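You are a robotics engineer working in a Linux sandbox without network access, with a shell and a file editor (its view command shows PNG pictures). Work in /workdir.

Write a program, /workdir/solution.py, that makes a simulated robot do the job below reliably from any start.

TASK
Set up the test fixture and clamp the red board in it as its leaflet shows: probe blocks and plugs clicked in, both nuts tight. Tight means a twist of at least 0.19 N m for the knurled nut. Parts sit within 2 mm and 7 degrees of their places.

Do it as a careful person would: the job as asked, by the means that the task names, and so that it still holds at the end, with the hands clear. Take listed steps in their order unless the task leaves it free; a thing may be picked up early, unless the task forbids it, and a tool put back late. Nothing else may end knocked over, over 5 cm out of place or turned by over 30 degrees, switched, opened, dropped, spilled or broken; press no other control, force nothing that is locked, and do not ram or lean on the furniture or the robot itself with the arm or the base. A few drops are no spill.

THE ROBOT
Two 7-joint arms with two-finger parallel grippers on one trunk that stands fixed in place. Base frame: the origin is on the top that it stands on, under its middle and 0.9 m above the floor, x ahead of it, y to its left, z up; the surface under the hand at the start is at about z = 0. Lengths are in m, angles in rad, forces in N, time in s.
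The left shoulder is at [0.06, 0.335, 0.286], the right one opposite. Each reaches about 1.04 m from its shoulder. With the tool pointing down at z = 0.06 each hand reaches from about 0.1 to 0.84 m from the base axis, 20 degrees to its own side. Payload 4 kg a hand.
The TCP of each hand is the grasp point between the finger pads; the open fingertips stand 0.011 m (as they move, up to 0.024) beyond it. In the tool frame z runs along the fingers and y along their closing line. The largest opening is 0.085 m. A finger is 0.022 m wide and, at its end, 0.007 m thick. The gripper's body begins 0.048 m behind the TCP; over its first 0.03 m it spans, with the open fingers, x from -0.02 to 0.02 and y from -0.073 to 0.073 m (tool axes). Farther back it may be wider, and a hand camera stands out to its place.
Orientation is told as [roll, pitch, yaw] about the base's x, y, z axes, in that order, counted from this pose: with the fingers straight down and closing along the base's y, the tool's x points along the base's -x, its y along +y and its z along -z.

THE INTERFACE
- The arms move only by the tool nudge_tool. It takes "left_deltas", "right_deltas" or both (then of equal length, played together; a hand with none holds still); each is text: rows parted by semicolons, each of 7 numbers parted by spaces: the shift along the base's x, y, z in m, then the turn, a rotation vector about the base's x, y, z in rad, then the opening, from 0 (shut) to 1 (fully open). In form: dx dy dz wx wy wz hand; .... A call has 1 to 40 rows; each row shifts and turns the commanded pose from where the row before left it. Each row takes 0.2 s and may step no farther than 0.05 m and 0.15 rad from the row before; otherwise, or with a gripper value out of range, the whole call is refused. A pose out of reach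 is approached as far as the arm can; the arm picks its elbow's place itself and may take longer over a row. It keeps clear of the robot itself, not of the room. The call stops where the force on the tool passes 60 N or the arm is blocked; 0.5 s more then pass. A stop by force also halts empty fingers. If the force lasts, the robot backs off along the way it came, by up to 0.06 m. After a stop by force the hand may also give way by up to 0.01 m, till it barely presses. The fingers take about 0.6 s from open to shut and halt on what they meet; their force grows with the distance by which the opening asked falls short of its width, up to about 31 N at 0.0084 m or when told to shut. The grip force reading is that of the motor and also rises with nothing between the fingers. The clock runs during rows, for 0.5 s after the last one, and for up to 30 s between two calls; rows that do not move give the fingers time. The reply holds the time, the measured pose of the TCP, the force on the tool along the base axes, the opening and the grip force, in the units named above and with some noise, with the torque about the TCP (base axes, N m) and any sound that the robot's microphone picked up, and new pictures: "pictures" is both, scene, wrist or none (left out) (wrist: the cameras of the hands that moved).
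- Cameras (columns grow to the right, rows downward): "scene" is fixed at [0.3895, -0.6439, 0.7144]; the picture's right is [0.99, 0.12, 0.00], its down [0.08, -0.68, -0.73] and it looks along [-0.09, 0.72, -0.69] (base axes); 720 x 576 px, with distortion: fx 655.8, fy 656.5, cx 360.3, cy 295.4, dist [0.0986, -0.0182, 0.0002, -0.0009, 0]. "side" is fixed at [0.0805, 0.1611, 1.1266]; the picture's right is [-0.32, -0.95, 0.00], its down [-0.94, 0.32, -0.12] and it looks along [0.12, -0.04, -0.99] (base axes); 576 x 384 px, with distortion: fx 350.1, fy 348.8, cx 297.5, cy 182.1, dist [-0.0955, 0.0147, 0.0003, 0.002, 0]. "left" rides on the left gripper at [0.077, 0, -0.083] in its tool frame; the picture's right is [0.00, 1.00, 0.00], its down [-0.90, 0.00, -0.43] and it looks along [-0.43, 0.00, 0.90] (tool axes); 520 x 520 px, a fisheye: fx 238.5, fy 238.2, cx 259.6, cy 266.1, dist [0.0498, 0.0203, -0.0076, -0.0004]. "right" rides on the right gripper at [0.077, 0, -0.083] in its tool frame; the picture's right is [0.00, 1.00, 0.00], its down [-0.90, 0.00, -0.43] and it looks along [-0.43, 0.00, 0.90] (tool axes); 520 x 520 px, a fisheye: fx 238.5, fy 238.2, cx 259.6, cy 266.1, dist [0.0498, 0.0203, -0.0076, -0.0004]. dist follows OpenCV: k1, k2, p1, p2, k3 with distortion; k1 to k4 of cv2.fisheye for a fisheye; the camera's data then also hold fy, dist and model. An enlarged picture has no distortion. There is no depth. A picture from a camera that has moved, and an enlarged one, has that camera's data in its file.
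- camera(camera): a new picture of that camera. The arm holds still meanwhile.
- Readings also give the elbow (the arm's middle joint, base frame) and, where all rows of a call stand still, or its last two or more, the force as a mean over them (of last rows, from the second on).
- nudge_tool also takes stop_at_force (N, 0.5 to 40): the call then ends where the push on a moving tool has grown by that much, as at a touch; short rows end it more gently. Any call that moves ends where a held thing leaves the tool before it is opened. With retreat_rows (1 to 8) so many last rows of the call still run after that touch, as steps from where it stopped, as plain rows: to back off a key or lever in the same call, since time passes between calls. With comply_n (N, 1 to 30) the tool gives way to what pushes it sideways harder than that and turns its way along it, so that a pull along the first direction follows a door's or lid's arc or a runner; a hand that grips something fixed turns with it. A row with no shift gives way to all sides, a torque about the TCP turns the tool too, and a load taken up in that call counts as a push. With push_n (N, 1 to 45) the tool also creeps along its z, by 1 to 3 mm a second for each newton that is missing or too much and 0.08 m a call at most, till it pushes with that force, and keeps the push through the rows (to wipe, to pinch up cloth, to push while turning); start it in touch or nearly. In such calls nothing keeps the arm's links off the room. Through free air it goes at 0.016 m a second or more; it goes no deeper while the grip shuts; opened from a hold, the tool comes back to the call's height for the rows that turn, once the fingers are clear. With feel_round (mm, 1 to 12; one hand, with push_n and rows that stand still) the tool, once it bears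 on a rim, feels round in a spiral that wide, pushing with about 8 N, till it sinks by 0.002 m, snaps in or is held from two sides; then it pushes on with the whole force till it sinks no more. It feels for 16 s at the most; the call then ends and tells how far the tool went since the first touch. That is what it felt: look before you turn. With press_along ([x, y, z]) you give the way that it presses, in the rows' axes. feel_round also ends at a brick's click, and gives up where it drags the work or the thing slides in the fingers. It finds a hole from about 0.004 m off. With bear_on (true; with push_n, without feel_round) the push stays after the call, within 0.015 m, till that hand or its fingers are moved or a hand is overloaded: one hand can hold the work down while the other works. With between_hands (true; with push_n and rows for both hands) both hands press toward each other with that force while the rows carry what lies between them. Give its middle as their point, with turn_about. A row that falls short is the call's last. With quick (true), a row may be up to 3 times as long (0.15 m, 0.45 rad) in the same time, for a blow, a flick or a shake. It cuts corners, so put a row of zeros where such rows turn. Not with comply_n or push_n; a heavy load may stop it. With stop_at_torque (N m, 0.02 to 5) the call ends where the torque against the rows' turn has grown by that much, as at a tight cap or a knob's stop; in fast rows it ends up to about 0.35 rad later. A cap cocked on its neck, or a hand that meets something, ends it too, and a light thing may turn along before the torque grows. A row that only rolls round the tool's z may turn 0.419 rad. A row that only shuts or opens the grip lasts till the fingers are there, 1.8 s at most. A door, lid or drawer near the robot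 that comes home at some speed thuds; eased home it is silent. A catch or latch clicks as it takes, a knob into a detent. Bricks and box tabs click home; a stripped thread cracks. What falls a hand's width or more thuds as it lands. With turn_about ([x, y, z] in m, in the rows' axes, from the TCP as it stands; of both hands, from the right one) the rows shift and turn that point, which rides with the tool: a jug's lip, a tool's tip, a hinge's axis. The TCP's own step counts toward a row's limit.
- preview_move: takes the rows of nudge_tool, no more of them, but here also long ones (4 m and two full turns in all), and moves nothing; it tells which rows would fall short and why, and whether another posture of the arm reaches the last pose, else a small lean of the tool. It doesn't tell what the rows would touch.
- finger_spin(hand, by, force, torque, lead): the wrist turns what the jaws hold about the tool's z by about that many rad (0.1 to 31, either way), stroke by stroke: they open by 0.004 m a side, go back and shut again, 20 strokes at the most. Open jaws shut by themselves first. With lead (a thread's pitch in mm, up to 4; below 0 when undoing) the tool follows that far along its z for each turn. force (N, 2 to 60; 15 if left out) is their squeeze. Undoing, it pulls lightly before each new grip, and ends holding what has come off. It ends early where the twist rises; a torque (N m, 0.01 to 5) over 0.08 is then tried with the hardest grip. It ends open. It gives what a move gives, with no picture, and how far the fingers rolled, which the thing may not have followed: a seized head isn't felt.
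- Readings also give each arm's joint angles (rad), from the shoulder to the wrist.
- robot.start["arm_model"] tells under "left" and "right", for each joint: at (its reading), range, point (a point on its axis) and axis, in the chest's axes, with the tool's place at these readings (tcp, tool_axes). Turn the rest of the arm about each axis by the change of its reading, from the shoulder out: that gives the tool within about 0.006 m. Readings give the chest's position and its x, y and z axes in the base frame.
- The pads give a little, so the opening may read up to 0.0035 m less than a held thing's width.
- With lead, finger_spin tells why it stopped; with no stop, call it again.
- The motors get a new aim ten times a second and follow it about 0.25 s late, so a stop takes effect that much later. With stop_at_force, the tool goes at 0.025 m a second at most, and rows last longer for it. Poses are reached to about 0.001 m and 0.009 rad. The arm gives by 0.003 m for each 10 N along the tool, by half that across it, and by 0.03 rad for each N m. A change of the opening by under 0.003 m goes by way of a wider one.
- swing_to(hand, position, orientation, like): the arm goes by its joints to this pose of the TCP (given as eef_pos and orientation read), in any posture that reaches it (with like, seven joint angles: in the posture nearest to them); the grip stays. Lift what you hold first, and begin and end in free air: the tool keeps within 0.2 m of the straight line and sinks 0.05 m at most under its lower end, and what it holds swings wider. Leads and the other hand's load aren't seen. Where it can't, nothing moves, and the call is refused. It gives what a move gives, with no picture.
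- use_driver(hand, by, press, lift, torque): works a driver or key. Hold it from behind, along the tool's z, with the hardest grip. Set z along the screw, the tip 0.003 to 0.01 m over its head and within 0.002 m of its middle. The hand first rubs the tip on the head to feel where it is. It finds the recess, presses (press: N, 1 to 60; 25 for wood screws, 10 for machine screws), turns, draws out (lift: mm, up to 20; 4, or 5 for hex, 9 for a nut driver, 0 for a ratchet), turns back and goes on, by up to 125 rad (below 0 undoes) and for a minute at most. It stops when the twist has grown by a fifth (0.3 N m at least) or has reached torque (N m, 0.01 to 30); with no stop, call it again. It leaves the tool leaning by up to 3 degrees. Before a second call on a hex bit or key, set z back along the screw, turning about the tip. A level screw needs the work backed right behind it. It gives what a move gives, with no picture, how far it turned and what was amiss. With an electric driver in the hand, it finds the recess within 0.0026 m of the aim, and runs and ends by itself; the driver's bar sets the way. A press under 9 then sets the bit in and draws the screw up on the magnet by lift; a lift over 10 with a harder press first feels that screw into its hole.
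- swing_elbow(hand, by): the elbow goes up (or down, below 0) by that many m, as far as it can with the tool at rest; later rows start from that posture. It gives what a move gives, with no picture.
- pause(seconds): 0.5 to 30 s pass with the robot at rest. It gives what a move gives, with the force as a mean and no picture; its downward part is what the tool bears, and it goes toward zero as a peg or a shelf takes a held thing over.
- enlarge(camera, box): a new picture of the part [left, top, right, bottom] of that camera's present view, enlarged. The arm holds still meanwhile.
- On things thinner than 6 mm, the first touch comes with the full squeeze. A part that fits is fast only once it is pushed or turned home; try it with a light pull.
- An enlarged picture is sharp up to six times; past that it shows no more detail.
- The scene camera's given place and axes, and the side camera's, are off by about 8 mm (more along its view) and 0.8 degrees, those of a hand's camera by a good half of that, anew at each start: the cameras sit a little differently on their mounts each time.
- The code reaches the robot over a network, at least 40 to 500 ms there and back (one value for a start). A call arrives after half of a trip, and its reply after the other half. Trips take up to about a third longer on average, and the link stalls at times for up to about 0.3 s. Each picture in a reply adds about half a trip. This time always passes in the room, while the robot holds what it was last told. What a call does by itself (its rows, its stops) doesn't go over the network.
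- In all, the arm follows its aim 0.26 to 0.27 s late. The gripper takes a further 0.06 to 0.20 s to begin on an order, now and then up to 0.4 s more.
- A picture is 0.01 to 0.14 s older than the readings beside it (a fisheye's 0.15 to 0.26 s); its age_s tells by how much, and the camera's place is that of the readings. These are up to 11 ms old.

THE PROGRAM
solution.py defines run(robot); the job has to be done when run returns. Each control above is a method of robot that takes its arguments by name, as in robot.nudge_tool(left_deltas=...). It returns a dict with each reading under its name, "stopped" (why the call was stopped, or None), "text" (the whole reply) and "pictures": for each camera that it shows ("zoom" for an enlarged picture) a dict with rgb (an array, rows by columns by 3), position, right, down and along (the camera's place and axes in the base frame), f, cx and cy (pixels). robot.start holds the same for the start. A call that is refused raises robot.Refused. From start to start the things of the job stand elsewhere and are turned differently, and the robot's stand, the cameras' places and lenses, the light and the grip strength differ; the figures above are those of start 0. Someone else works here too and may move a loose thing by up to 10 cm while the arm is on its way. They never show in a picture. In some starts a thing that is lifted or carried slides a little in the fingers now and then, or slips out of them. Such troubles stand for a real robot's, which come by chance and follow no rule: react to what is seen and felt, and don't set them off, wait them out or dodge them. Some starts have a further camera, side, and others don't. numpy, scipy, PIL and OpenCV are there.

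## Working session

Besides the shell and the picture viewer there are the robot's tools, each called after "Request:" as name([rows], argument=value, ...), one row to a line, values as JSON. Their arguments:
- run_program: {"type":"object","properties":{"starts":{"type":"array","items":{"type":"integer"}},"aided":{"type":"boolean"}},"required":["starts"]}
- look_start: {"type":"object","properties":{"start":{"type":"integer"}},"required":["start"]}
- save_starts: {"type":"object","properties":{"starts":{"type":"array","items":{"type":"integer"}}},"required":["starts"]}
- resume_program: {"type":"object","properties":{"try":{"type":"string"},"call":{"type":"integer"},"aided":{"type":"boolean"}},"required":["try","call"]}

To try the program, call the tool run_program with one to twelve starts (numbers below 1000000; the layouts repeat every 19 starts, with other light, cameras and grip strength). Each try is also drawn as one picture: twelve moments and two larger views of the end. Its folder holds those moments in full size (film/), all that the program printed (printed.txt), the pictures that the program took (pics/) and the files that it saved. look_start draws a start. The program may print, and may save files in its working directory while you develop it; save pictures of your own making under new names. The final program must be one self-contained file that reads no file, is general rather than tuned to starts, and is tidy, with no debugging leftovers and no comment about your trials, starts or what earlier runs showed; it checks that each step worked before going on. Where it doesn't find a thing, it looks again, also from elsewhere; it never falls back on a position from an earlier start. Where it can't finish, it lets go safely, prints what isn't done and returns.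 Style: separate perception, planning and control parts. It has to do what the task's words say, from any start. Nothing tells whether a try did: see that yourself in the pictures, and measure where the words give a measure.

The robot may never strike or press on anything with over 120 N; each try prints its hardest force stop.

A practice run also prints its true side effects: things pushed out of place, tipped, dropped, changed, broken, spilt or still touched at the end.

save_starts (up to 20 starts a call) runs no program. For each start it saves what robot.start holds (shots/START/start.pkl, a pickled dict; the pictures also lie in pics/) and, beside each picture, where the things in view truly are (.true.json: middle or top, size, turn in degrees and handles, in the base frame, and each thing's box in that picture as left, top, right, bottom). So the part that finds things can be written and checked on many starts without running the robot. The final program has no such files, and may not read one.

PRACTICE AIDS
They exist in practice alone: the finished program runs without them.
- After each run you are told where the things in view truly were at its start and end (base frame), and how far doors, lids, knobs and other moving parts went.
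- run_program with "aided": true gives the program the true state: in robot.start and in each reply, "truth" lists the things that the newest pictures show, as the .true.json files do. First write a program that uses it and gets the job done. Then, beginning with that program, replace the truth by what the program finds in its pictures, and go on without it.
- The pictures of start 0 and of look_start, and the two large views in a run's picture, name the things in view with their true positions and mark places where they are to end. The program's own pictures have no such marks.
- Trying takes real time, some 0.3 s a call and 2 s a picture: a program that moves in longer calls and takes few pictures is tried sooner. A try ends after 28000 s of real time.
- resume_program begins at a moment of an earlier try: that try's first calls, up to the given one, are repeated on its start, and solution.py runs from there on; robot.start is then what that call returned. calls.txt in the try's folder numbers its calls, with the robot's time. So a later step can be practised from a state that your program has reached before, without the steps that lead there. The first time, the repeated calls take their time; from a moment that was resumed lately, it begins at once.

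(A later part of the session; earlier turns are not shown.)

View /workdir/pics/sc0.png

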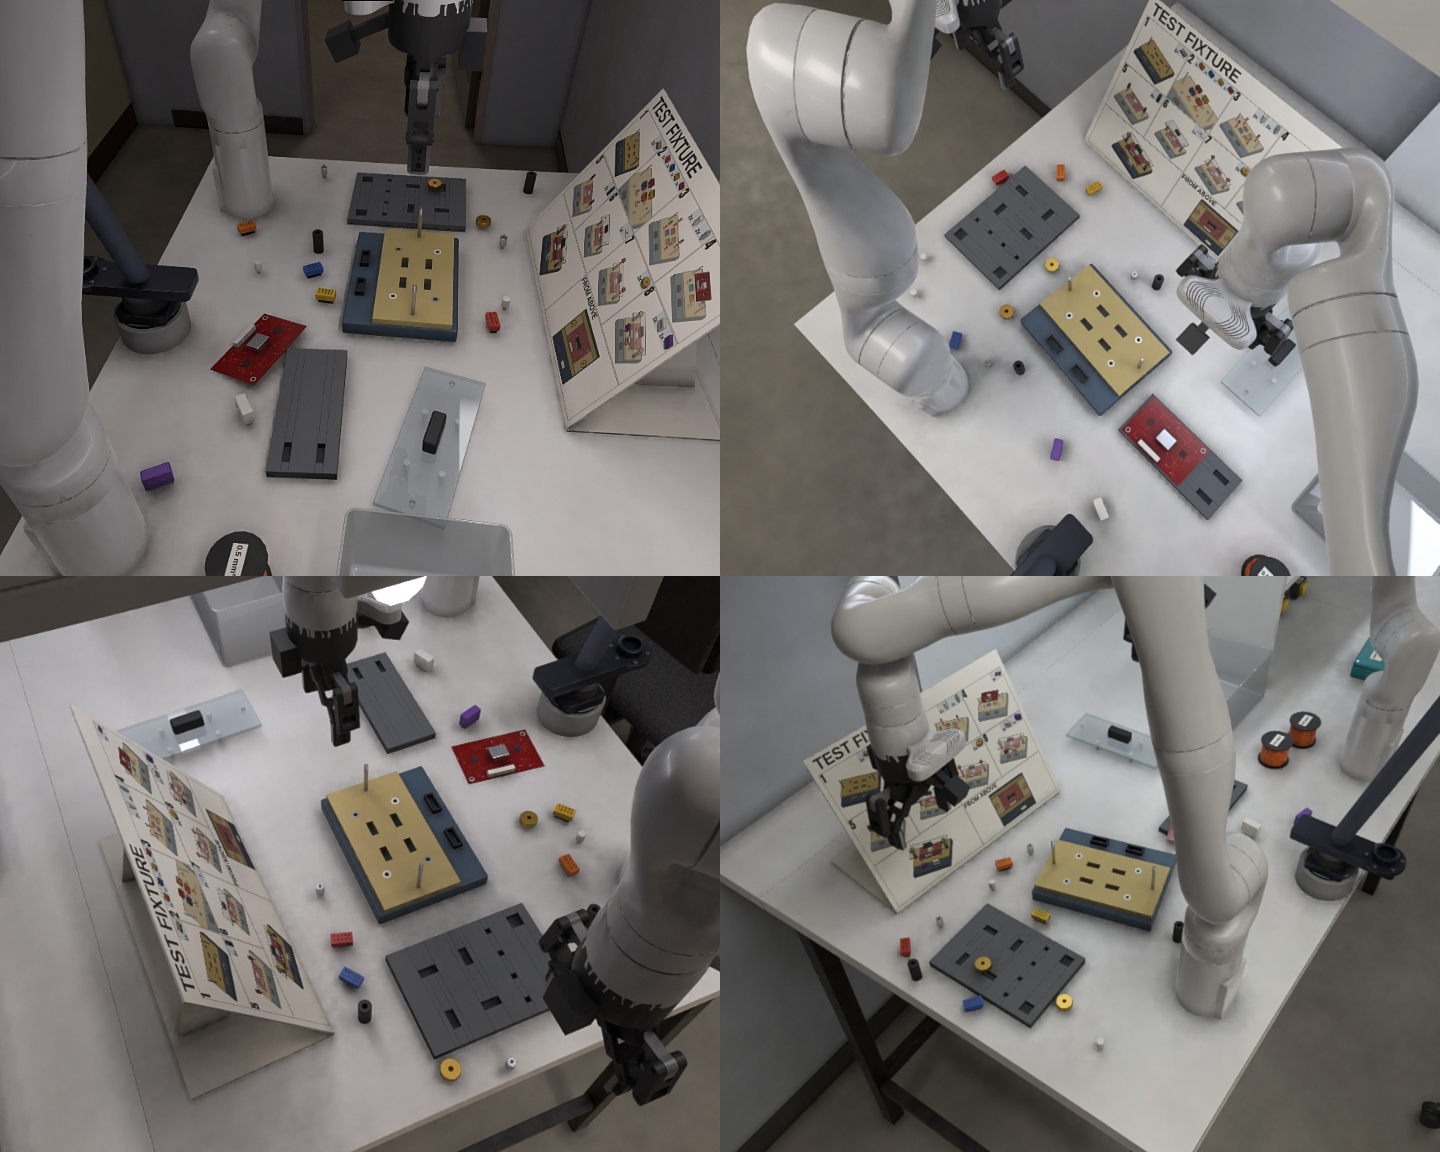

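View /workdir/pics/sc1.png

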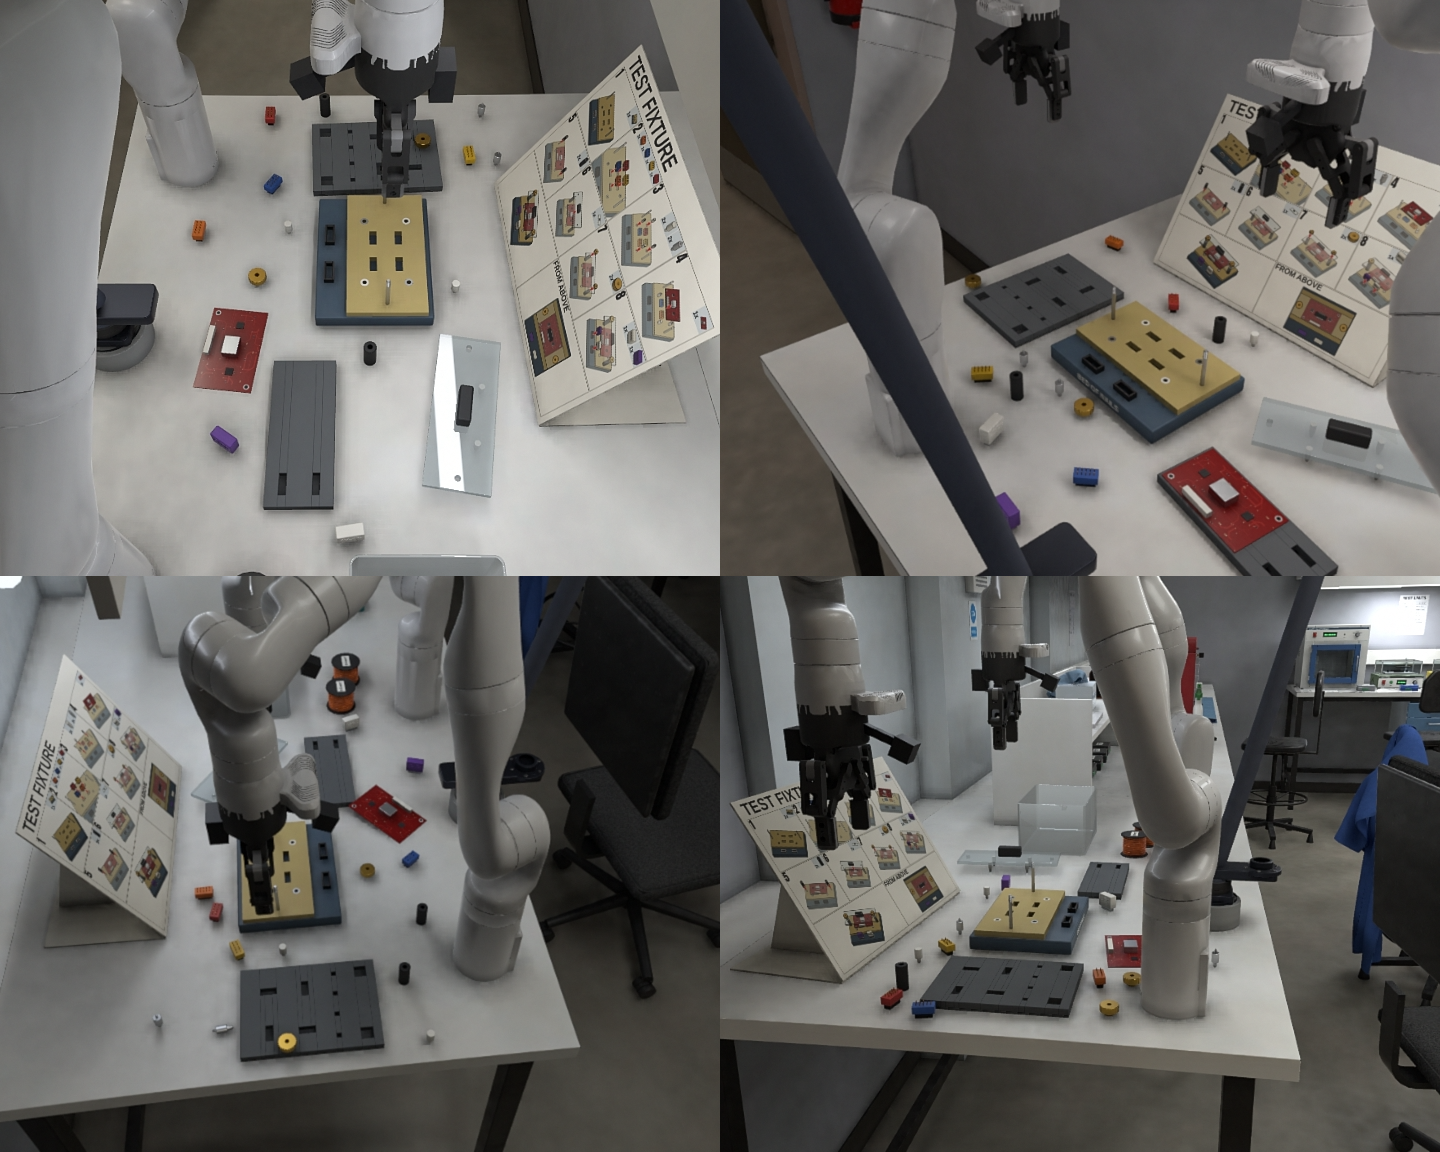

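View /workdir/pics/sc2.png

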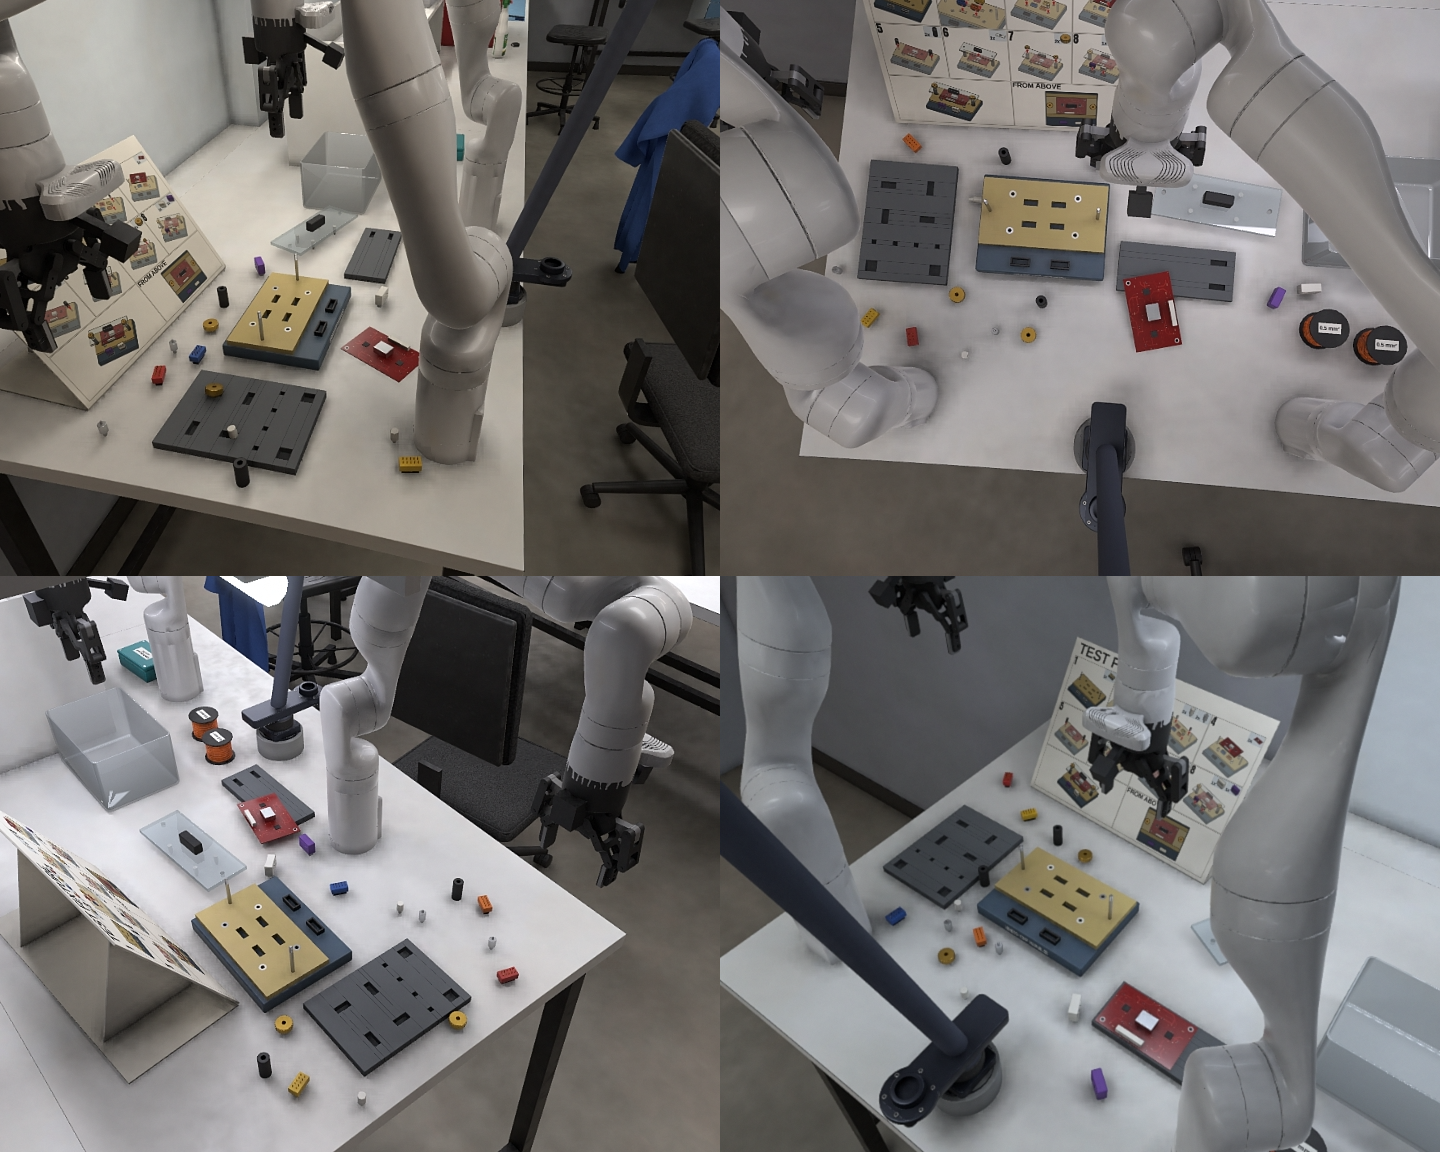

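View /workdir/pics/sc3.png

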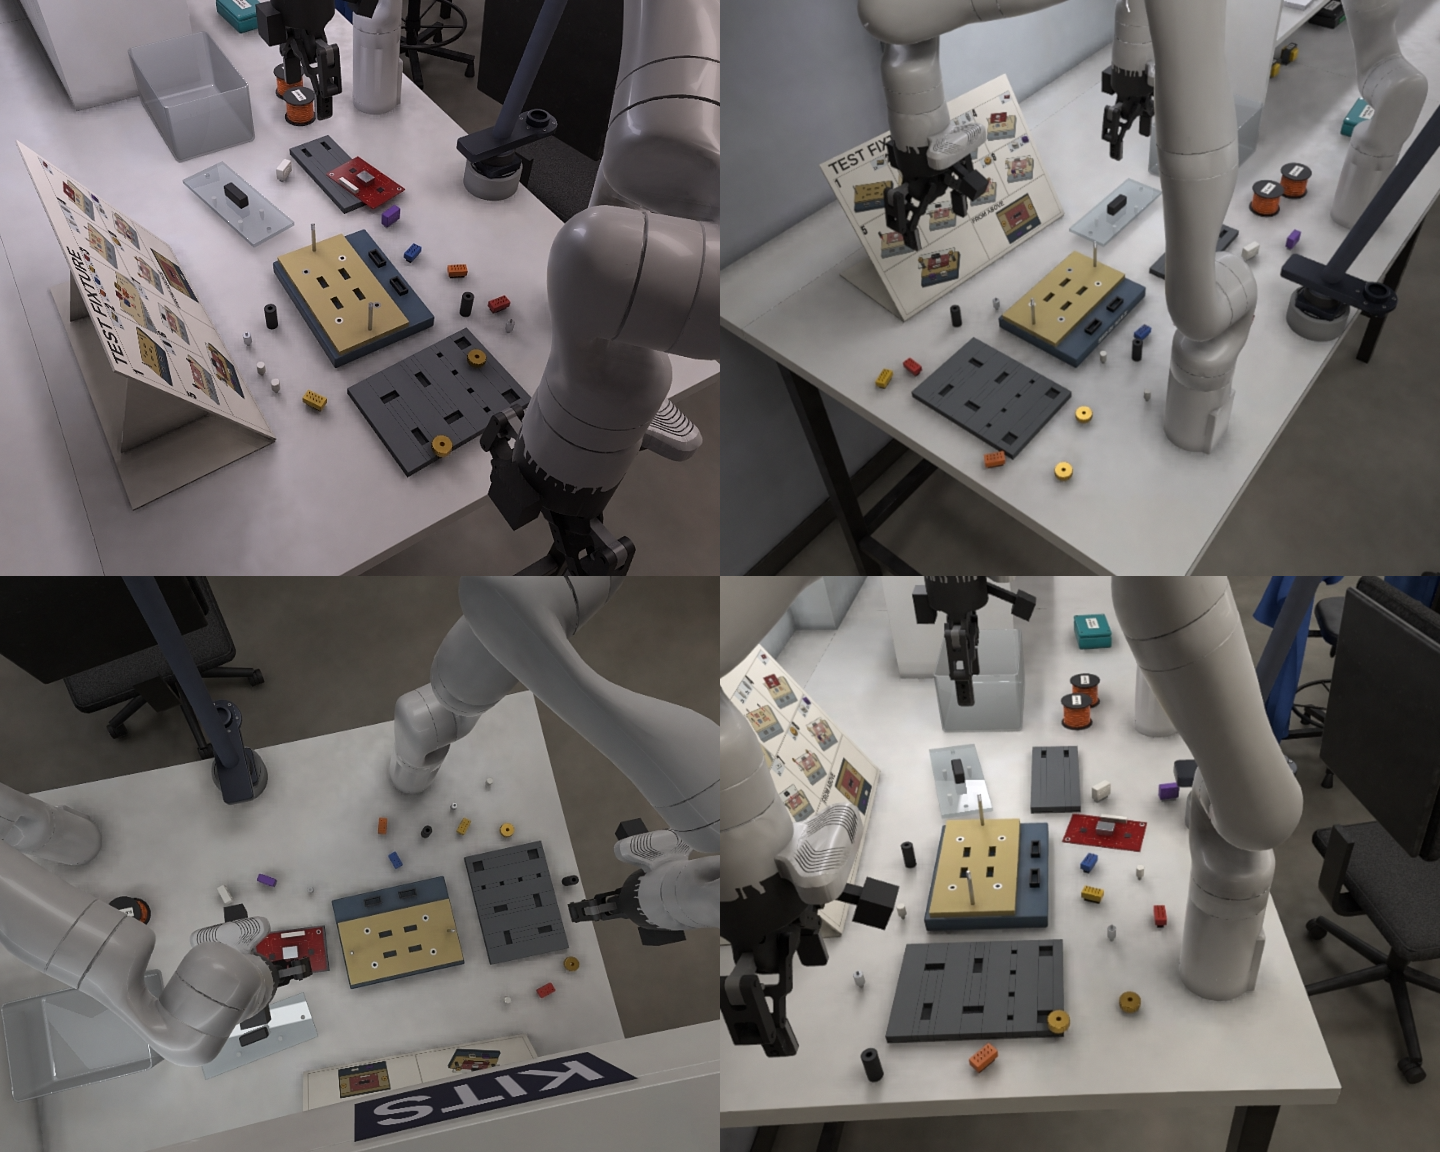

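View /workdir/pics/sc4.png

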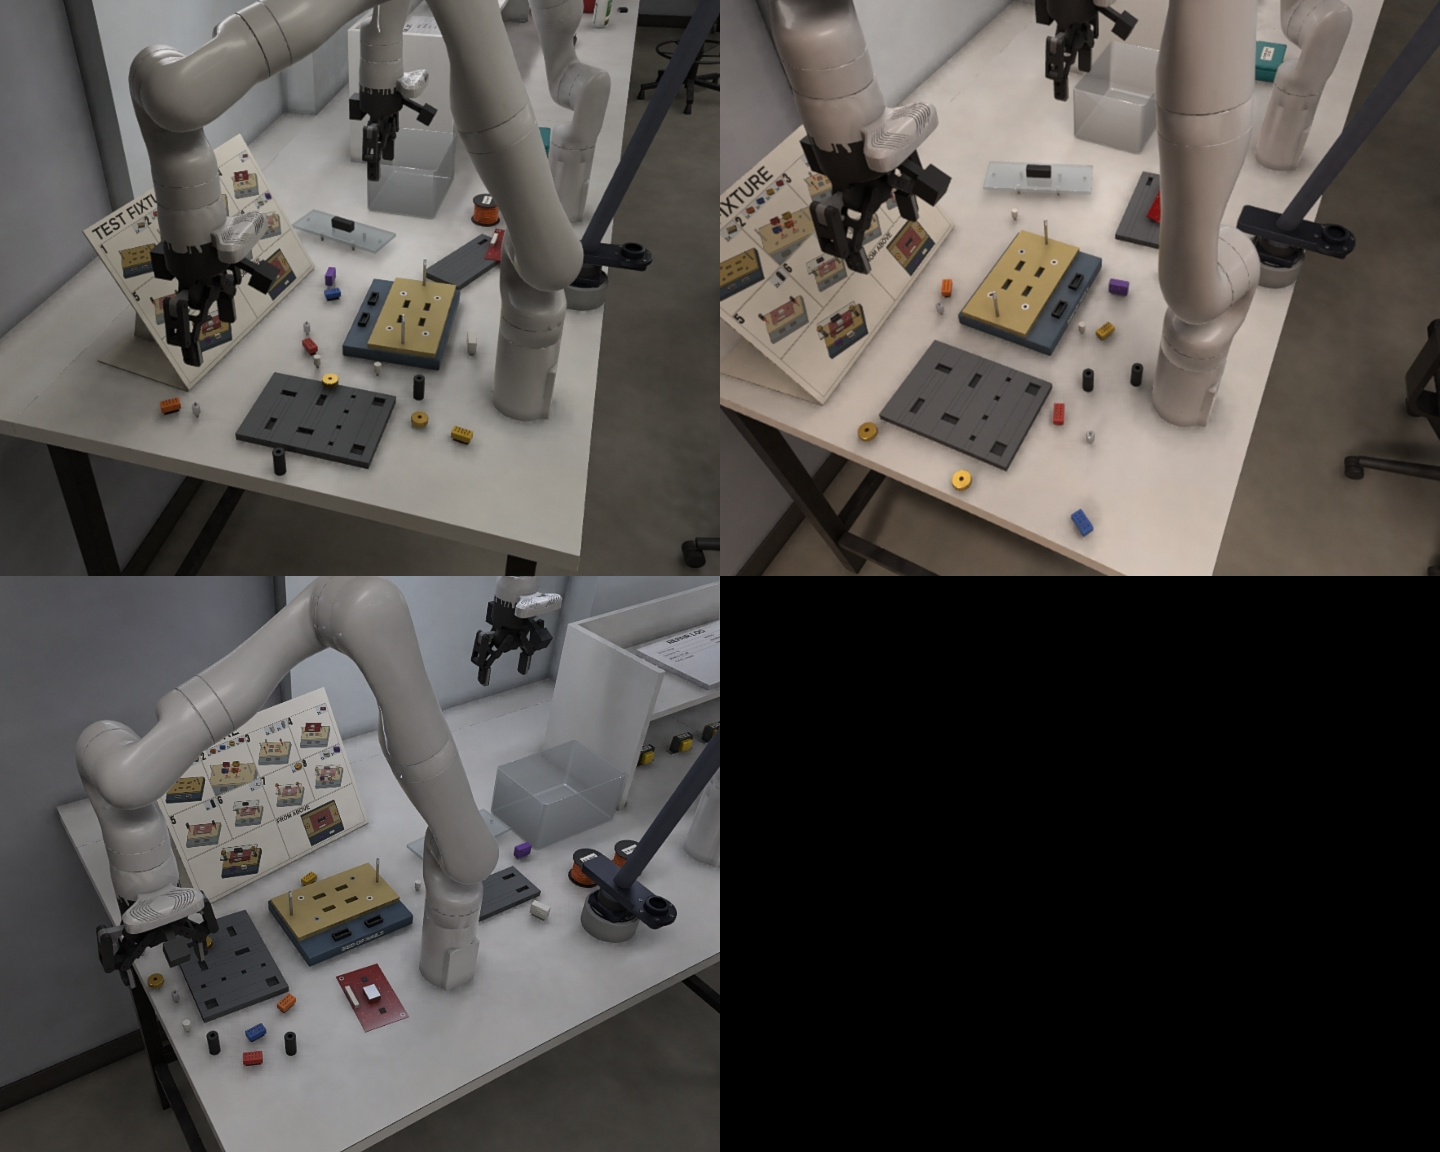

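```bash
cd /workdir; cat > tr.py <<'E'
import json,glob,pickle,numpy as np
def truth(s):
    T={}
    for f in glob.glob(f'shots/{s}/pics/*.true.json'):
        for t in json.load(open(f))['things']:
            T[(t['name'],tuple(t['centre']))]=t
    return sorted(T.values(),key=lambda t:t['name'])
if __name__=='__main__':
  for s in range(19):
    d=pickle.load(open(f'shots/{s}/start.pkl','rb'))
    print('==',s,'L',d['left_eef_pos'],'R',d['right_eef_pos'],'sh',np.round(np.array(d['arm_model']['left']['point'][0])+d['chest position'],3),np.round(np.array(d['arm_model']['right']['point'][0])+d['chest position'],3))
    print('; '.join(f"{t['name'].split()[-1]} {int(t['centre'][0]*1000)},{int(t['centre'][1]*1000)},{int(t['centre'][2]*1000)}"+(f" y{int(t['yaw'])}" if t['name'].split()[-1] in('fixture','board','plate') else '')+(f" TILT{t['tilt']}" if t['tilt'] else '') for t in truth(s)))
E
python3 tr.py
```

```text
== 0 L [0.4171, 0.529, 0.2819] R [0.3754, -0.0238, 0.3577] sh [0.06  0.33  0.158] [ 0.06  -0.33   0.158]
plug 94,-250,16; nut 491,311,8; nut 401,398,21; pin 187,433,16; pin 522,250,16; plate 418,-168,26 y-104; block 499,59,12; block 242,89,12; block 213,147,12; block 78,244,12; board 162,-25,13 y-114 TILT9; sleeve 211,211,20; sleeve 577,427,20; post 520,100,12; post 122,143,12; fixture 362,130,47 y-90
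== 1 L [0.4205, 0.5454, 0.3394] R [0.3722, 0.0558, 0.3421] sh [0.06  0.33  0.158] [ 0.06  -0.33   0.158]
plug 125,109,16; nut 351,354,8; nut 230,347,8; pin 144,298,16; pin 442,230,16; plate 511,-49,26 y-179; block 407,554,12; block 520,410,12; block 130,371,12; block 498,480,12; board 265,-8,20 y-90; sleeve 175,254,20; sleeve 462,190,20; post 136,488,12; post 194,528,12; fixture 309,199,47 y-95
== 2 L [0.4028, 0.5533, 0.3288] R [0.4527, 0.0811, 0.2781] sh [0.06  0.33  0.158] [ 0.06  -0.33   0.158]
plug 159,-45,16; nut 449,462,8; nut 169,167,8; pin 504,161,16; pin 379,486,16; plate 587,-190,26 y-177; block 505,245,12; block 115,178,12; block 515,302,12; block 158,262,12; board 148,34,7 y173; sleeve 178,349,20; sleeve 519,355,20; post 118,378,12; post 118,228,12; fixture 362,130,47 y-90
== 3 L [0.4526, 0.4938, 0.302] R [0.3762, 0.0044, 0.357] sh [0.06  0.33  0.158] [ 0.06  -0.33   0.158]
plug 92,-107,16; nut 230,477,8; nut 376,500,21; pin 474,247,16; pin 498,470,16; plate 504,-103,26 y-176; block 512,540,12; block 364,360,12; block 347,561,12; block 494,301,12; board 260,9,20 y108; sleeve 463,568,20; sleeve 148,262,20; post 141,508,12; post 478,354,12; fixture 321,224,47 y15
== 4 L [0.491, 0.5062, 0.2827] R [0.3751, 0.028, 0.3464] sh [0.06  0.33  0.158] [ 0.06  -0.33   0.158]
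plug 168,-156,16; nut 447,365,21; nut 188,102,8; pin 552,444,16; pin 568,331,16; plate 476,-120,26 y81; block 187,437,12; block 523,343,12; block 201,281,12; block 92,186,12; board 160,-15,7 y-97; sleeve 281,453,20; sleeve 355,-34,20; post 230,191,12; post 482,80,12; fixture 362,130,47 y-90
== 5 L [0.4409, 0.5936, 0.2644] R [0.4514, 0.0892, 0.3066] sh [0.06  0.33  0.158] [ 0.06  -0.33   0.158]
plug 70,133,16; nut 286,569,8; nut 247,221,8; pin 241,267,16; pin 237,347,16; plate 455,-35,26 y-58; block 504,322,12; block 175,358,12; block 174,123,12; block 546,520,12; board 281,2,20 y-95; sleeve 194,301,20; sleeve 502,222,20; post 533,180,12; post 192,588,12; fixture 362,230,47 y-90
== 6 L [0.3847, 0.3839, 0.3044] R [0.3762, 0.0098, 0.2516] sh [0.06  0.33  0.158] [ 0.06  -0.33   0.158]
plug 95,-124,16; nut 221,132,8; nut 378,459,21; pin 566,395,16; pin 473,415,6 TILT90; plate 436,-145,26 y56; block 483,197,12; block 450,278,12; block 142,117,12; block 504,152,12; board 166,-7,14 y-48 TILT6; sleeve 191,359,20; sleeve 144,247,20; post 169,468,12; post 377,289,12; fixture 362,130,47 y-90
== 7 L [0.4565, 0.4722, 0.277] R [0.3756, -0.0204, 0.3164] sh [0.06  0.33  0.157] [ 0.06  -0.33   0.157]
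plug 405,-104,16; nut 146,371,8; nut 122,276,8; pin 431,125,16; pin -2,195,16; plate 430,-251,26 y4; block 450,389,12; block 430,204,12; block 396,414,12; block 170,285,12; board 134,153,7 y99; sleeve 455,337,20; sleeve 95,-73,20; post 462,247,12; post 432,-58,12; fixture 312,80,47 y-90
== 8 L [0.4576, 0.4948, 0.2796] R [0.3735, 0.0461, 0.3484] sh [0.06  0.33  0.157] [ 0.06  -0.33   0.157]
plug 482,-19,16; nut 499,176,8; nut 415,336,20 TILT21; pin 530,250,16; pin 538,434,16; plate 411,-184,26 y-111; block 520,315,12; block 100,396,12; block 484,256,12; block 76,194,12; board 183,168,7 y-27; sleeve 315,465,20; sleeve 507,103,20; post 130,354,12; post 354,405,16 TILT9; fixture 362,130,47 y-90
== 9 L [0.4315, 0.4659, 0.2839] R [0.3763, -0.0012, 0.3333] sh [0.06  0.33  0.158] [ 0.06  -0.33   0.158]
plug 268,-275,16; nut 174,141,8; nut 234,269,8; pin 176,197,16; pin 260,473,16; plate 426,-165,26 y-97; block 157,336,12; block 184,410,12; block 485,41,12; block 495,372,12; board 229,-68,16 y15 TILT7; sleeve 232,123,20; sleeve 483,208,20; post 133,244,12; post 406,254,6 TILT90; fixture 362,130,47 y-90
== 10 L [0.0647, 0.8012, 0.2987] R [0.3741, 0.0409, 0.3427] sh [0.06  0.33  0.157] [ 0.06  -0.33   0.157]
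plug 149,306,16; nut 403,602,8; nut 195,757,8; pin 100,571,16; pin 50,685,16; plate 324,193,26 y-85; block 77,745,12; block 443,698,12; block 168,428,12; block -4,614,12; board 160,192,20 y79; sleeve 466,647,20; sleeve 13,564,20; post 115,531,12; post 390,771,12; fixture 328,454,47 y-90
== 11 L [0.4519, 0.4465, 0.3207] R [0.3761, -0.0105, 0.2629] sh [0.06  0.33  0.158] [ 0.06  -0.33   0.158]
plug 98,-156,16; nut 442,119,8; nut 129,164,8; pin 187,104,16; pin 172,201,16; plate 478,-211,26 y-28; block 521,374,12; block 464,271,12; block 136,286,12; block 187,146,12; board 215,-158,20 y-90; sleeve 446,186,20; sleeve 286,226,20; post 94,91,12; post 213,218,12; fixture 312,80,47 y-90
== 12 L [0.4481, 0.6249, 0.2492] R [0.3747, 0.0341, 0.3198] sh [0.06  0.33  0.158] [ 0.06  -0.33   0.158]
plug 219,8,16; nut 266,332,21; nut 387,426,21; pin 539,138,16; pin 183,301,16; plate 441,-141,26 y102; block 170,256,12; block 499,280,12; block 229,97,12; block 187,166,12; board 211,-98,20 y104; sleeve 219,238,20; sleeve 493,119,20; post 543,197,12; post 537,234,12; fixture 362,130,47 y-90
== 13 L [0.4267, 0.4594, 0.3163] R [0.3738, 0.0419, 0.2573] sh [0.06  0.33  0.158] [ 0.06  -0.33   0.158]
plug 121,-169,16; nut 172,517,8; nut 208,415,8; pin 479,306,16; pin 128,241,16; plate 449,-39,26 y-90; block 497,500,12; block 516,544,12; block 227,212,12; block 267,561,12; board 146,101,7 y12; sleeve 513,374,20; sleeve 210,258,20; post 146,326,12; post 250,301,12; fixture 362,230,47 y-90
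== 14 L [0.3815, 0.5046, 0.321] R [0.3762, 0.0098, 0.2865] sh [0.06  0.33  0.158] [ 0.06  -0.33   0.158]
plug 213,8,16; nut 216,482,8; nut 490,537,8; pin 248,85,16; pin 149,391,16; plate 488,-67,26 y97; block 527,477,12; block 191,401,12; block 227,257,12; block 156,247,12; board 356,24,20 y-96; sleeve 187,327,20; sleeve 338,571,20; post 117,469,12; post 528,401,12; fixture 362,230,47 y-90
== 15 L [0.4693, 0.557, 0.2489] R [0.3743, 0.0392, 0.2765] sh [0.06  0.33  0.158] [ 0.06  -0.33   0.158]
plug 69,-69,16; nut 175,381,8; nut 263,417,21; pin 190,266,16; pin 515,333,16; plate 433,-114,26 y103; block 120,232,12; block 212,183,12; block 214,110,12; block 350,457,12; board 184,19,7 y-14; sleeve 491,89,20; sleeve 472,465,20; post 483,210,12; post 139,140,12; fixture 362,130,47 y-90
== 16 L [0.4273, 0.6193, 0.2625] R [0.3711, 0.0614, 0.2549] sh [0.06  0.33  0.157] [ 0.06  -0.33   0.157]
plug 466,94,16; nut 202,428,8; nut 359,396,21; pin 451,263,16; pin 540,511,16; plate 497,-77,26 y-15; block 428,307,12; block 133,445,12; block 445,142,12; block 585,511,12; board 150,-128,20 y89; sleeve 219,367,20; sleeve 371,580,20; post 297,335,12; post 401,345,12; fixture 290,192,47 y92
== 17 L [0.4019, 0.4811, 0.343] R [0.3755, 0.0265, 0.301] sh [0.06  0.33  0.158] [ 0.06  -0.33   0.158]
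plug 227,169,16; nut 459,568,8; nut 297,579,8; pin 160,452,16; pin 486,332,16; plate 481,-38,26 y-160; block 218,434,12; block 214,263,12; block 123,568,12; block 502,286,12; board 206,-81,19 y-88 TILT17; sleeve 135,328,20; sleeve 200,367,20; post 251,273,12; post 482,70,12; fixture 362,230,47 y-90
== 18 L [0.0646, 0.8015, 0.2649] R [0.3761, 0.009, 0.3457] sh [0.06  0.33  0.158] [ 0.06  -0.33   0.158]
plug 231,17,16; nut 304,682,21; nut 275,783,8; pin 352,782,16; pin 221,767,16; plate 323,111,26 y-84; block 47,706,12; block 375,437,12; block 89,682,12; block 118,613,12; board 68,477,7 y173; sleeve 99,749,20; sleeve 37,645,20; post 154,772,12; post 252,261,12; fixture 262,430,47 y-90
```

```bash
cd /workdir; cat > solution.py <<'E'
import numpy as np, os, sys, time, inspect
from scipy.spatial.transform import Rotation as Rot
def rows(d, w=(0,0,0), g=1.0):
    d=np.array(d,float); w=np.array(w,float)
    n=int(max(1,np.ceil(np.linalg.norm(d)/0.045),np.ceil(np.linalg.norm(w)/0.14)))
    return ';'.join(' '.join(f'{v:.5f}' for v in [*(d/n),*(w/n),g]) for _ in range(n))
def run(robot):
    print(os.getcwd(), os.listdir('.'), os.cpu_count())
    r=robot.nudge_tool(right_deltas=rows([0.10,0.15,0.0],[0,-0.5,0]),pictures='wrist')
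    print(r['text'])
    print(r.keys())
    for box in ([130,130,390,390],[160,160,290,290],[260,160,390,290],[160,260,290,390],[260,260,390,390]):
        t=time.time()
        z=robot.enlarge(camera='right',box=box)
        print(time.time()-t, z['text'], {k:(v if k!='rgb' else v.shape) for k,v in z['pictures']['zoom'].items()})
E
```

```text
(no output)
```

Request:
run_program(starts=[0])

```text
start 0: the program ran to its end; ended at 2 s after 6 calls; force stops 0; side effects: none; picture: runs/002_start0/film.png
truly, at the start (base frame, m): test fixture middle [0.362, 0.13, 0.047], turned -90.0 degrees; locating pin middle [0.187, 0.433, 0.016], turned 60.0 degrees; support post middle [0.52, 0.1, 0.012], turned -79.0 degrees; stop sleeve middle [0.211, 0.211, 0.02], turned 11.0 degrees; locating pin middle [0.522, 0.25, 0.016], turned 171.0 degrees; support post middle [0.122, 0.143, 0.012], turned 179.0 degrees; stop sleeve middle [0.577, 0.427, 0.02], turned -85.0 degrees; sensor board middle [0.162, -0.025, 0.013], turned -114.0 degrees; pressure plate middle [0.418, -0.168, 0.026], turned -104.0 degrees; probe block middle [0.499, 0.059, 0.012], turned -79.0 degrees; probe block middle [0.242, 0.089, 0.012], turned -4.0 degrees; probe block middle [0.213, 0.147, 0.012], turned -152.0 degrees; probe block middle [0.078, 0.244, 0.012], turned 33.0 degrees; knurled nut middle [0.491, 0.311, 0.008], turned 101.0 degrees; knurled nut middle [0.401, 0.398, 0.021], turned -65.0 degrees; coding plug middle [0.094, -0.25, 0.016], turned 29.0 degrees
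truly, at the end (base frame, m): test fixture middle [0.362, 0.13, 0.047], turned -90.0 degrees; locating pin middle [0.187, 0.433, 0.016], turned 60.0 degrees; support post middle [0.52, 0.1, 0.012], turned -79.0 degrees; stop sleeve middle [0.211, 0.211, 0.02], turned 11.0 degrees; locating pin middle [0.522, 0.25, 0.016], turned 171.0 degrees; support post middle [0.122, 0.143, 0.012], turned 179.0 degrees; stop sleeve middle [0.577, 0.427, 0.02], turned -85.0 degrees; sensor board middle [0.162, -0.025, 0.013], turned -114.0 degrees; pressure plate middle [0.418, -0.168, 0.026], turned -104.0 degrees; probe block middle [0.499, 0.059, 0.012], turned -79.0 degrees; probe block middle [0.242, 0.089, 0.012], turned -4.0 degrees; probe block middle [0.213, 0.147, 0.012], turned -152.0 degrees; probe block middle [0.078, 0.244, 0.012], turned 33.0 degrees; knurled nut middle [0.491, 0.311, 0.008], turned 101.0 degrees; knurled nut middle [0.401, 0.398, 0.021], turned -65.0 degrees; coding plug middle [0.094, -0.25, 0.016], turned 29.0 degrees
force: [-0.2, 0.0, -0.1]
right_torque: [-0.01, -0.02, 0.01]
right_grip_width: 0.0854
right_gripper_force: 0.0
right_joint angles: [1.065, 0.531, 0.045, 1.108, 0.422, 1.258, 2.033]
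right_elbow: [0.1691, -0.1459, 0.6513]
right joints allow a turn about the tool's z of: [5.934, -1.047]
chest position: [0.0001, -0.0, 0.2858]
chest axes: [[1.0, 0.0, 0.0], [0.0, 1.0, 0.0], [0.0, 0.0, 1.0]]
dict_keys(['stopped', 'text', 't', 'left_eef_pos', 'left_orientation', 'left_contact_force', 'left_torque', 'left_grip_width', 'left_gripper_force', 'left_joint angles', 'left_elbow', 'right_eef_pos', 'right_orientation', 'right_contact_force', 'right_torque', 'right_grip_width', 'right_gripper_force', 'right_joint angles', 'right_elbow', "right joints allow a turn about the tool's z of", 'chest position', 'chest axes', 'pictures'])
1.1373143196105957 1.65 times; it has an f, cx and cy of its own {'position': array([0.3669, 0.1261, 0.3914]), 'right': array([-2.e-04,  1.e+00, -3.e-04]), 'down': array([5.825e-01, 3.000e-04, 8.128e-01]), 'along': array([ 8.128e-01, -1.000e-04, -5.825e-01]), 'f': 393.7, 'cx': 258.9, 'cy': 274.4, 'age_s': 0.245, 'rgb': (520, 520, 3)}
0.9995887279510498 3.62 times; it has an f, cx and cy of its own {'position': array([0.3672, 0.1259, 0.3916]), 'right': array([ 2.e-04,  1.e+00, -3.e-04]), 'down': array([5.822e-01, 1.000e-04, 8.131e-01]), 'along': array([ 8.131e-01, -4.000e-04, -5.822e-01]), 'f': 862.3, 'cx': 402.3, 'cy': 428.7, 'age_s': 0.235, 'rgb': (520, 520, 3)}
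0.9099185466766357 3.44 times; it has an f, cx and cy of its own {'position': array([0.3673, 0.1258, 0.3915]), 'right': array([ 4.e-04,  1.e+00, -4.e-04]), 'down': array([5.824e-01, 1.000e-04, 8.129e-01]), 'along': array([ 8.129e-01, -5.000e-04, -5.824e-01]), 'f': 820.7, 'cx': -1.4, 'cy': 427.2, 'age_s': 0.235, 'rgb': (520, 520, 3)}
0.9455075263977051 3.51 times; it has an f, cx and cy of its own {'position': array([0.3673, 0.1257, 0.3914]), 'right': array([ 5.e-04,  1.e+00, -4.e-04]), 'down': array([5.826e-01, 1.000e-04, 8.128e-01]), 'along': array([ 8.128e-01, -6.000e-04, -5.826e-01]), 'f': 836.8, 'cx': 401.4, 'cy': 22.5, 'age_s': 0.225, 'rgb': (520, 520, 3)}
0.9697494506835938 3.36 times; it has an f, cx and cy of its own {'position': array([0.3673, 0.1257, 0.3913]), 'right': array([ 4.e-04,  1.e+00, -5.e-04]), 'down': array([5.827e-01, 2.000e-04, 8.127e-01]), 'along': array([ 8.127e-01, -6.000e-04, -5.827e-01]), 'f': 801.3, 'cx': -1.4, 'cy': 23.1, 'age_s': 0.238, 'rgb': (520, 520, 3)}
```

```bash
cd /workdir; ls -R runs/002_start0; head -5 runs/002_start0/printed.txt | cut -c1-500; cat runs/002_start0/calls.txt; python3 -c "
import cv2,numpy as np,glob
fs=sorted(glob.glob('runs/002_start0/pics/*zoom*.png'))
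ims=[cv2.imread(f)[::-1,::-1] for f in fs]
cv2.imwrite('pics/a.png',np.vstack([np.hstack([ims[4],ims[3]]),np.hstack([ims[2],ims[1]])]))
"
```

```text
runs/002_start0:
calls.txt
film
film.png
pics
printed.txt
solution.py

runs/002_start0/film:
00_0s.png
01_0s.png
02_0s.png
03_0s.png
04_0s.png
05_0s.png
06_2s.png
07_2s.png
08_2s.png
09_2s.png
10_2s.png
11_2s.png

runs/002_start0/pics:
000_left.json
000_left.png
000_right.json
000_right.png
000_scene.json
000_scene.png
000_side.json
000_side.png
001_right.json
001_right.png
002_zoom.json
002_zoom.png
003_zoom.json
003_zoom.png
004_zoom.json
004_zoom.png
005_zoom.json
005_zoom.png
006_zoom.json
006_zoom.png
/workdir/runs/002_start0 ['.link', 'solution.py', 'printed.txt', 'pics'] 2
t: 1.8
left_eef_pos: [0.4171, 0.5291, 0.2819]
left_orientation: [0.0, 0.0, 0.0]
left_contact_force: [-0.3, 0.0, 0.6]
1 1.8 s nudge_tool
2 1.9 s enlarge
3 2.0 s enlarge
4 2.1 s enlarge
5 2.2 s enlarge
6 2.3 s enlarge
```

View /workdir/pics/a.png

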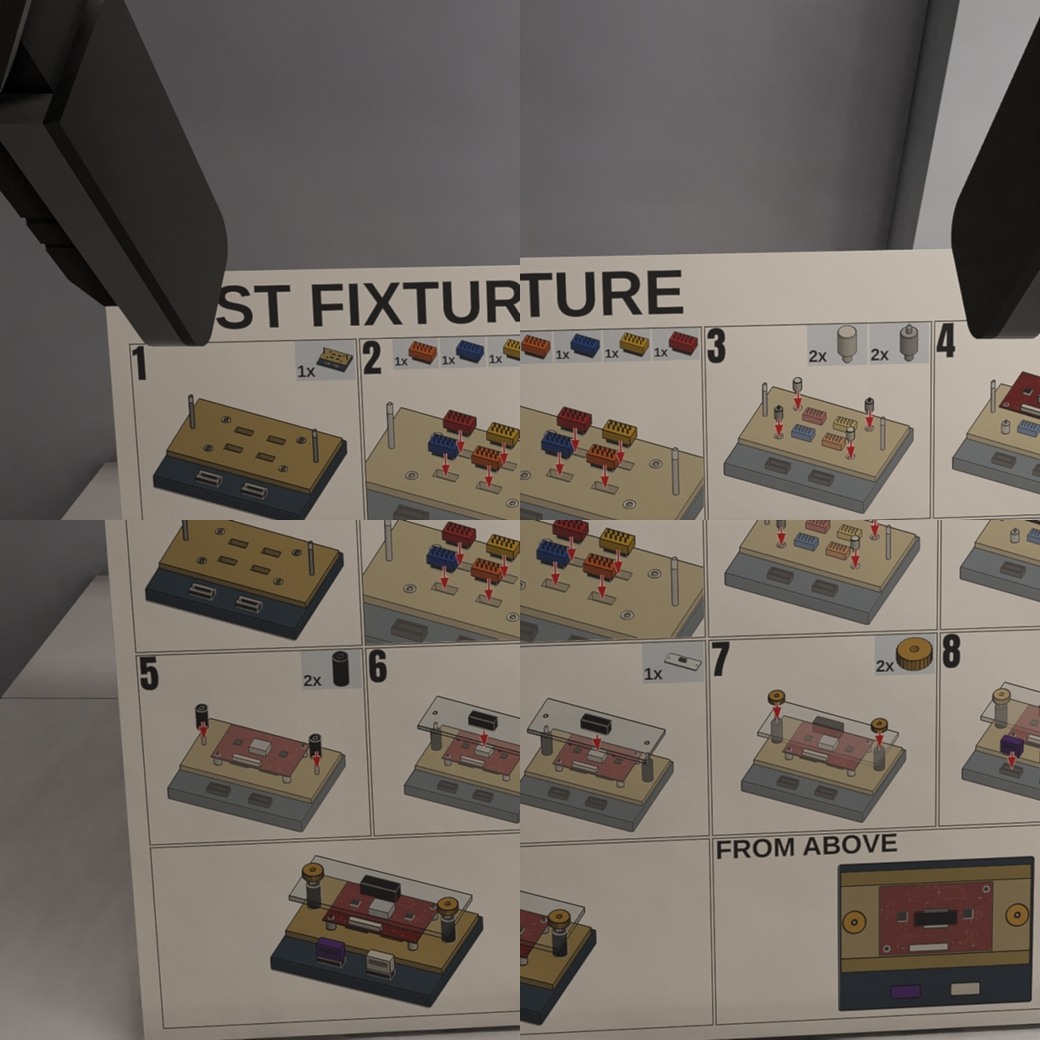

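```bash
mkdir -p /workdir/dev; cd /workdir; cat > dev/xlib.py <<'E'
"""exploration helpers (development only)"""
import numpy as np, cv2, json, pickle
from scipy.spatial.transform import Rotation as Rot
R0=np.diag([-1.,1.,-1.])
def rot_of(rpy): return Rot.from_euler('xyz',rpy).as_matrix()@R0
def rpy_of(R): return Rot.from_matrix(R@R0.T).as_euler('xyz')
def tool(yaw=0,pitch=0,roll=0): return rot_of([roll,pitch,yaw])
class Cam:
    def __init__(s,d):
        s.p=np.array(d['position'],float); R=np.array([d['right'],d['down'],d['along']],float).T
        U,_,V=np.linalg.svd(R); s.R=U@V
        s.f=d['f']; s.fy=d.get('fy',d['f']); s.c=np.array([d['cx'],d['cy']]); s.model=d.get('model'); s.dist=np.array(d.get('dist',[0]*5),float); s.rgb=d.get('rgb')
        s.K=np.array([[s.f,0,s.c[0]],[0,s.fy,s.c[1]],[0,0,1]])
    def project(s,P):
        Q=(np.asarray(P,float)-s.p)@s.R
        x,y,z=Q[...,0],Q[...,1],Q[...,2]
        if s.model=='fisheye':
            r=np.hypot(x,y)+1e-12; t=np.arctan2(r,z); k=s.dist; td=t*(1+k[0]*t**2+k[1]*t**4+k[2]*t**6+k[3]*t**8)
            u,v=x/r*td,y/r*td
        else:
            u,v=x/z,y/z
            if s.model=='radial':
                k1,k2,p1,p2,k3=s.dist; r2=u*u+v*v; g=1+k1*r2+k2*r2**2+k3*r2**3
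                u,v=u*g+2*p1*u*v+p2*(r2+2*u*u),v*g+p1*(r2+2*v*v)+2*p2*u*v
        return np.stack([u*s.f+s.c[0],v*s.fy+s.c[1]],-1)
    def ray(s,uv):
        uv=np.asarray(uv,float).reshape(-1,1,2)
        if s.model=='fisheye': n=cv2.fisheye.undistortPoints(uv,s.K,s.dist).reshape(-1,2)
        elif s.model=='radial': n=cv2.undistortPoints(uv,s.K,s.dist).reshape(-1,2)
        else: n=(uv.reshape(-1,2)-s.c)/[s.f,s.fy]
        d=np.c_[n,np.ones(len(n))]@s.R.T
        return d/np.linalg.norm(d,axis=1,keepdims=True)
    def on_z(s,uv,z):
        d=s.ray(uv); return s.p+d*((z-s.p[2])/d[:,2])[:,None]
def load(base):
    d=json.load(open(base+'.json')); d['rgb']=cv2.imread(base+'.png')[...,::-1].copy(); return Cam(d)
def tri(cams,uvs):
    A=np.zeros((3,3)); b=np.zeros(3)
    for c,uv in zip(cams,uvs):
        d=c.ray(uv)[0]; M=np.eye(3)-np.outer(d,d); A+=M; b+=M@c.p
    return np.linalg.solve(A,b)
class X:
    def __init__(s,robot):
        s.r=robot; s.last=robot.start; s.g={'left':1.,'right':1.}; s.fish={h:robot.start['pictures'].get(h) for h in s.g} if 'pictures' in robot.start else {}
        s.truth=robot.start.get('truth')
    def up(s,r):
        if 'left_eef_pos' in r: s.last=r
        if r.get('stopped'): print('STOPPED',r['stopped'])
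        return r
    def pose(s,h): return np.array(s.last[h+'_eef_pos']),rot_of(s.last[h+'_orientation'])
    def move(s,h,p=None,R=None,g=None,step=0.045,settle=1,**kw):
        p0,Rr=s.pose(h); p=p0 if p is None else np.array(p,float); R=Rr if R is None else R
        if g is not None: s.g[h]=g
        d=p-p0; w=Rot.from_matrix(R@Rr.T).as_rotvec()
        n=int(max(1,np.ceil(np.linalg.norm(d)/step),np.ceil(np.linalg.norm(w)/0.14)))
        rows=[[*(d/n),*(w/n),s.g[h]]]*n+[[0]*6+[s.g[h]]]*settle
        return s.rows(h,rows,**kw)
    def rows(s,h,rows,**kw):
        return s.up(s.r.nudge_tool(**{h+'_deltas':';'.join(' '.join(f'{v:.5f}' for v in r) for r in rows)},**kw))
    def fishcam(s,h):
        p,R=s.pose(h); d=dict(s.fish[h]); M=np.array([[0,1,0],[-.9021,0,-.4316],[-.4316,0,.9021]])
        d['position']=p+R@[0.077,0,-0.083]; d['right'],d['down'],d['along']=M@R.T; return Cam(d)
    def zoom(s,h,P,half):
        c=s.fishcam(h); uv=c.project(P); box=[int(round(v)) for v in [uv[0]-half,uv[1]-half,uv[0]+half,uv[1]+half]]
        box=[min(max(v,0),520) for v in box]
        r=s.r.enlarge(camera=h,box=box); return Cam(r['pictures']['zoom'])
    def campose(s,eye,target,yaw=0):
        """tool pose that puts the camera at eye, looking at target; yaw = heading of the picture's down"""
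        a=np.array(target,float)-eye; a/=np.linalg.norm(a); rt=np.array([-np.sin(yaw),np.cos(yaw),0]); rt-=a*(a@rt); rt/=np.linalg.norm(rt); dn=np.cross(a,rt)
        M=np.array([[0,1,0],[-.9021,0,-.4316],[-.4316,0,.9021]]); R=np.array([rt,dn,a]).T@M
        U,_,V=np.linalg.svd(R); R=U@V
        return np.array(eye)-R@[0.077,0,-0.083],R
E
cat > dev/t1.py <<'E'
import sys; sys.path.insert(0,'/workdir/dev')
from xlib import *
a=load('runs/002_start0/pics/000_scene'); b=load('runs/002_start0/pics/000_right'); c=load('runs/002_start0/pics/001_right')
print(a.on_z([[568,428],[528,221]],0.002), b.on_z([[214,297],[412,290]],0.002))
cv2.imwrite('pics/a.png',np.hstack([cv2.resize(x.rgb[...,::-1],None,fx=1.5,fy=1.5) for x in (b,c)]))
E
python3 dev/t1.py
```

```text
[[ 0.59659439 -0.10824726  0.002     ]
 [ 0.57604267  0.3361534   0.002     ]] [[ 0.58355243 -0.12342554  0.002     ]
 [ 0.5734293   0.34914173  0.002     ]]
```

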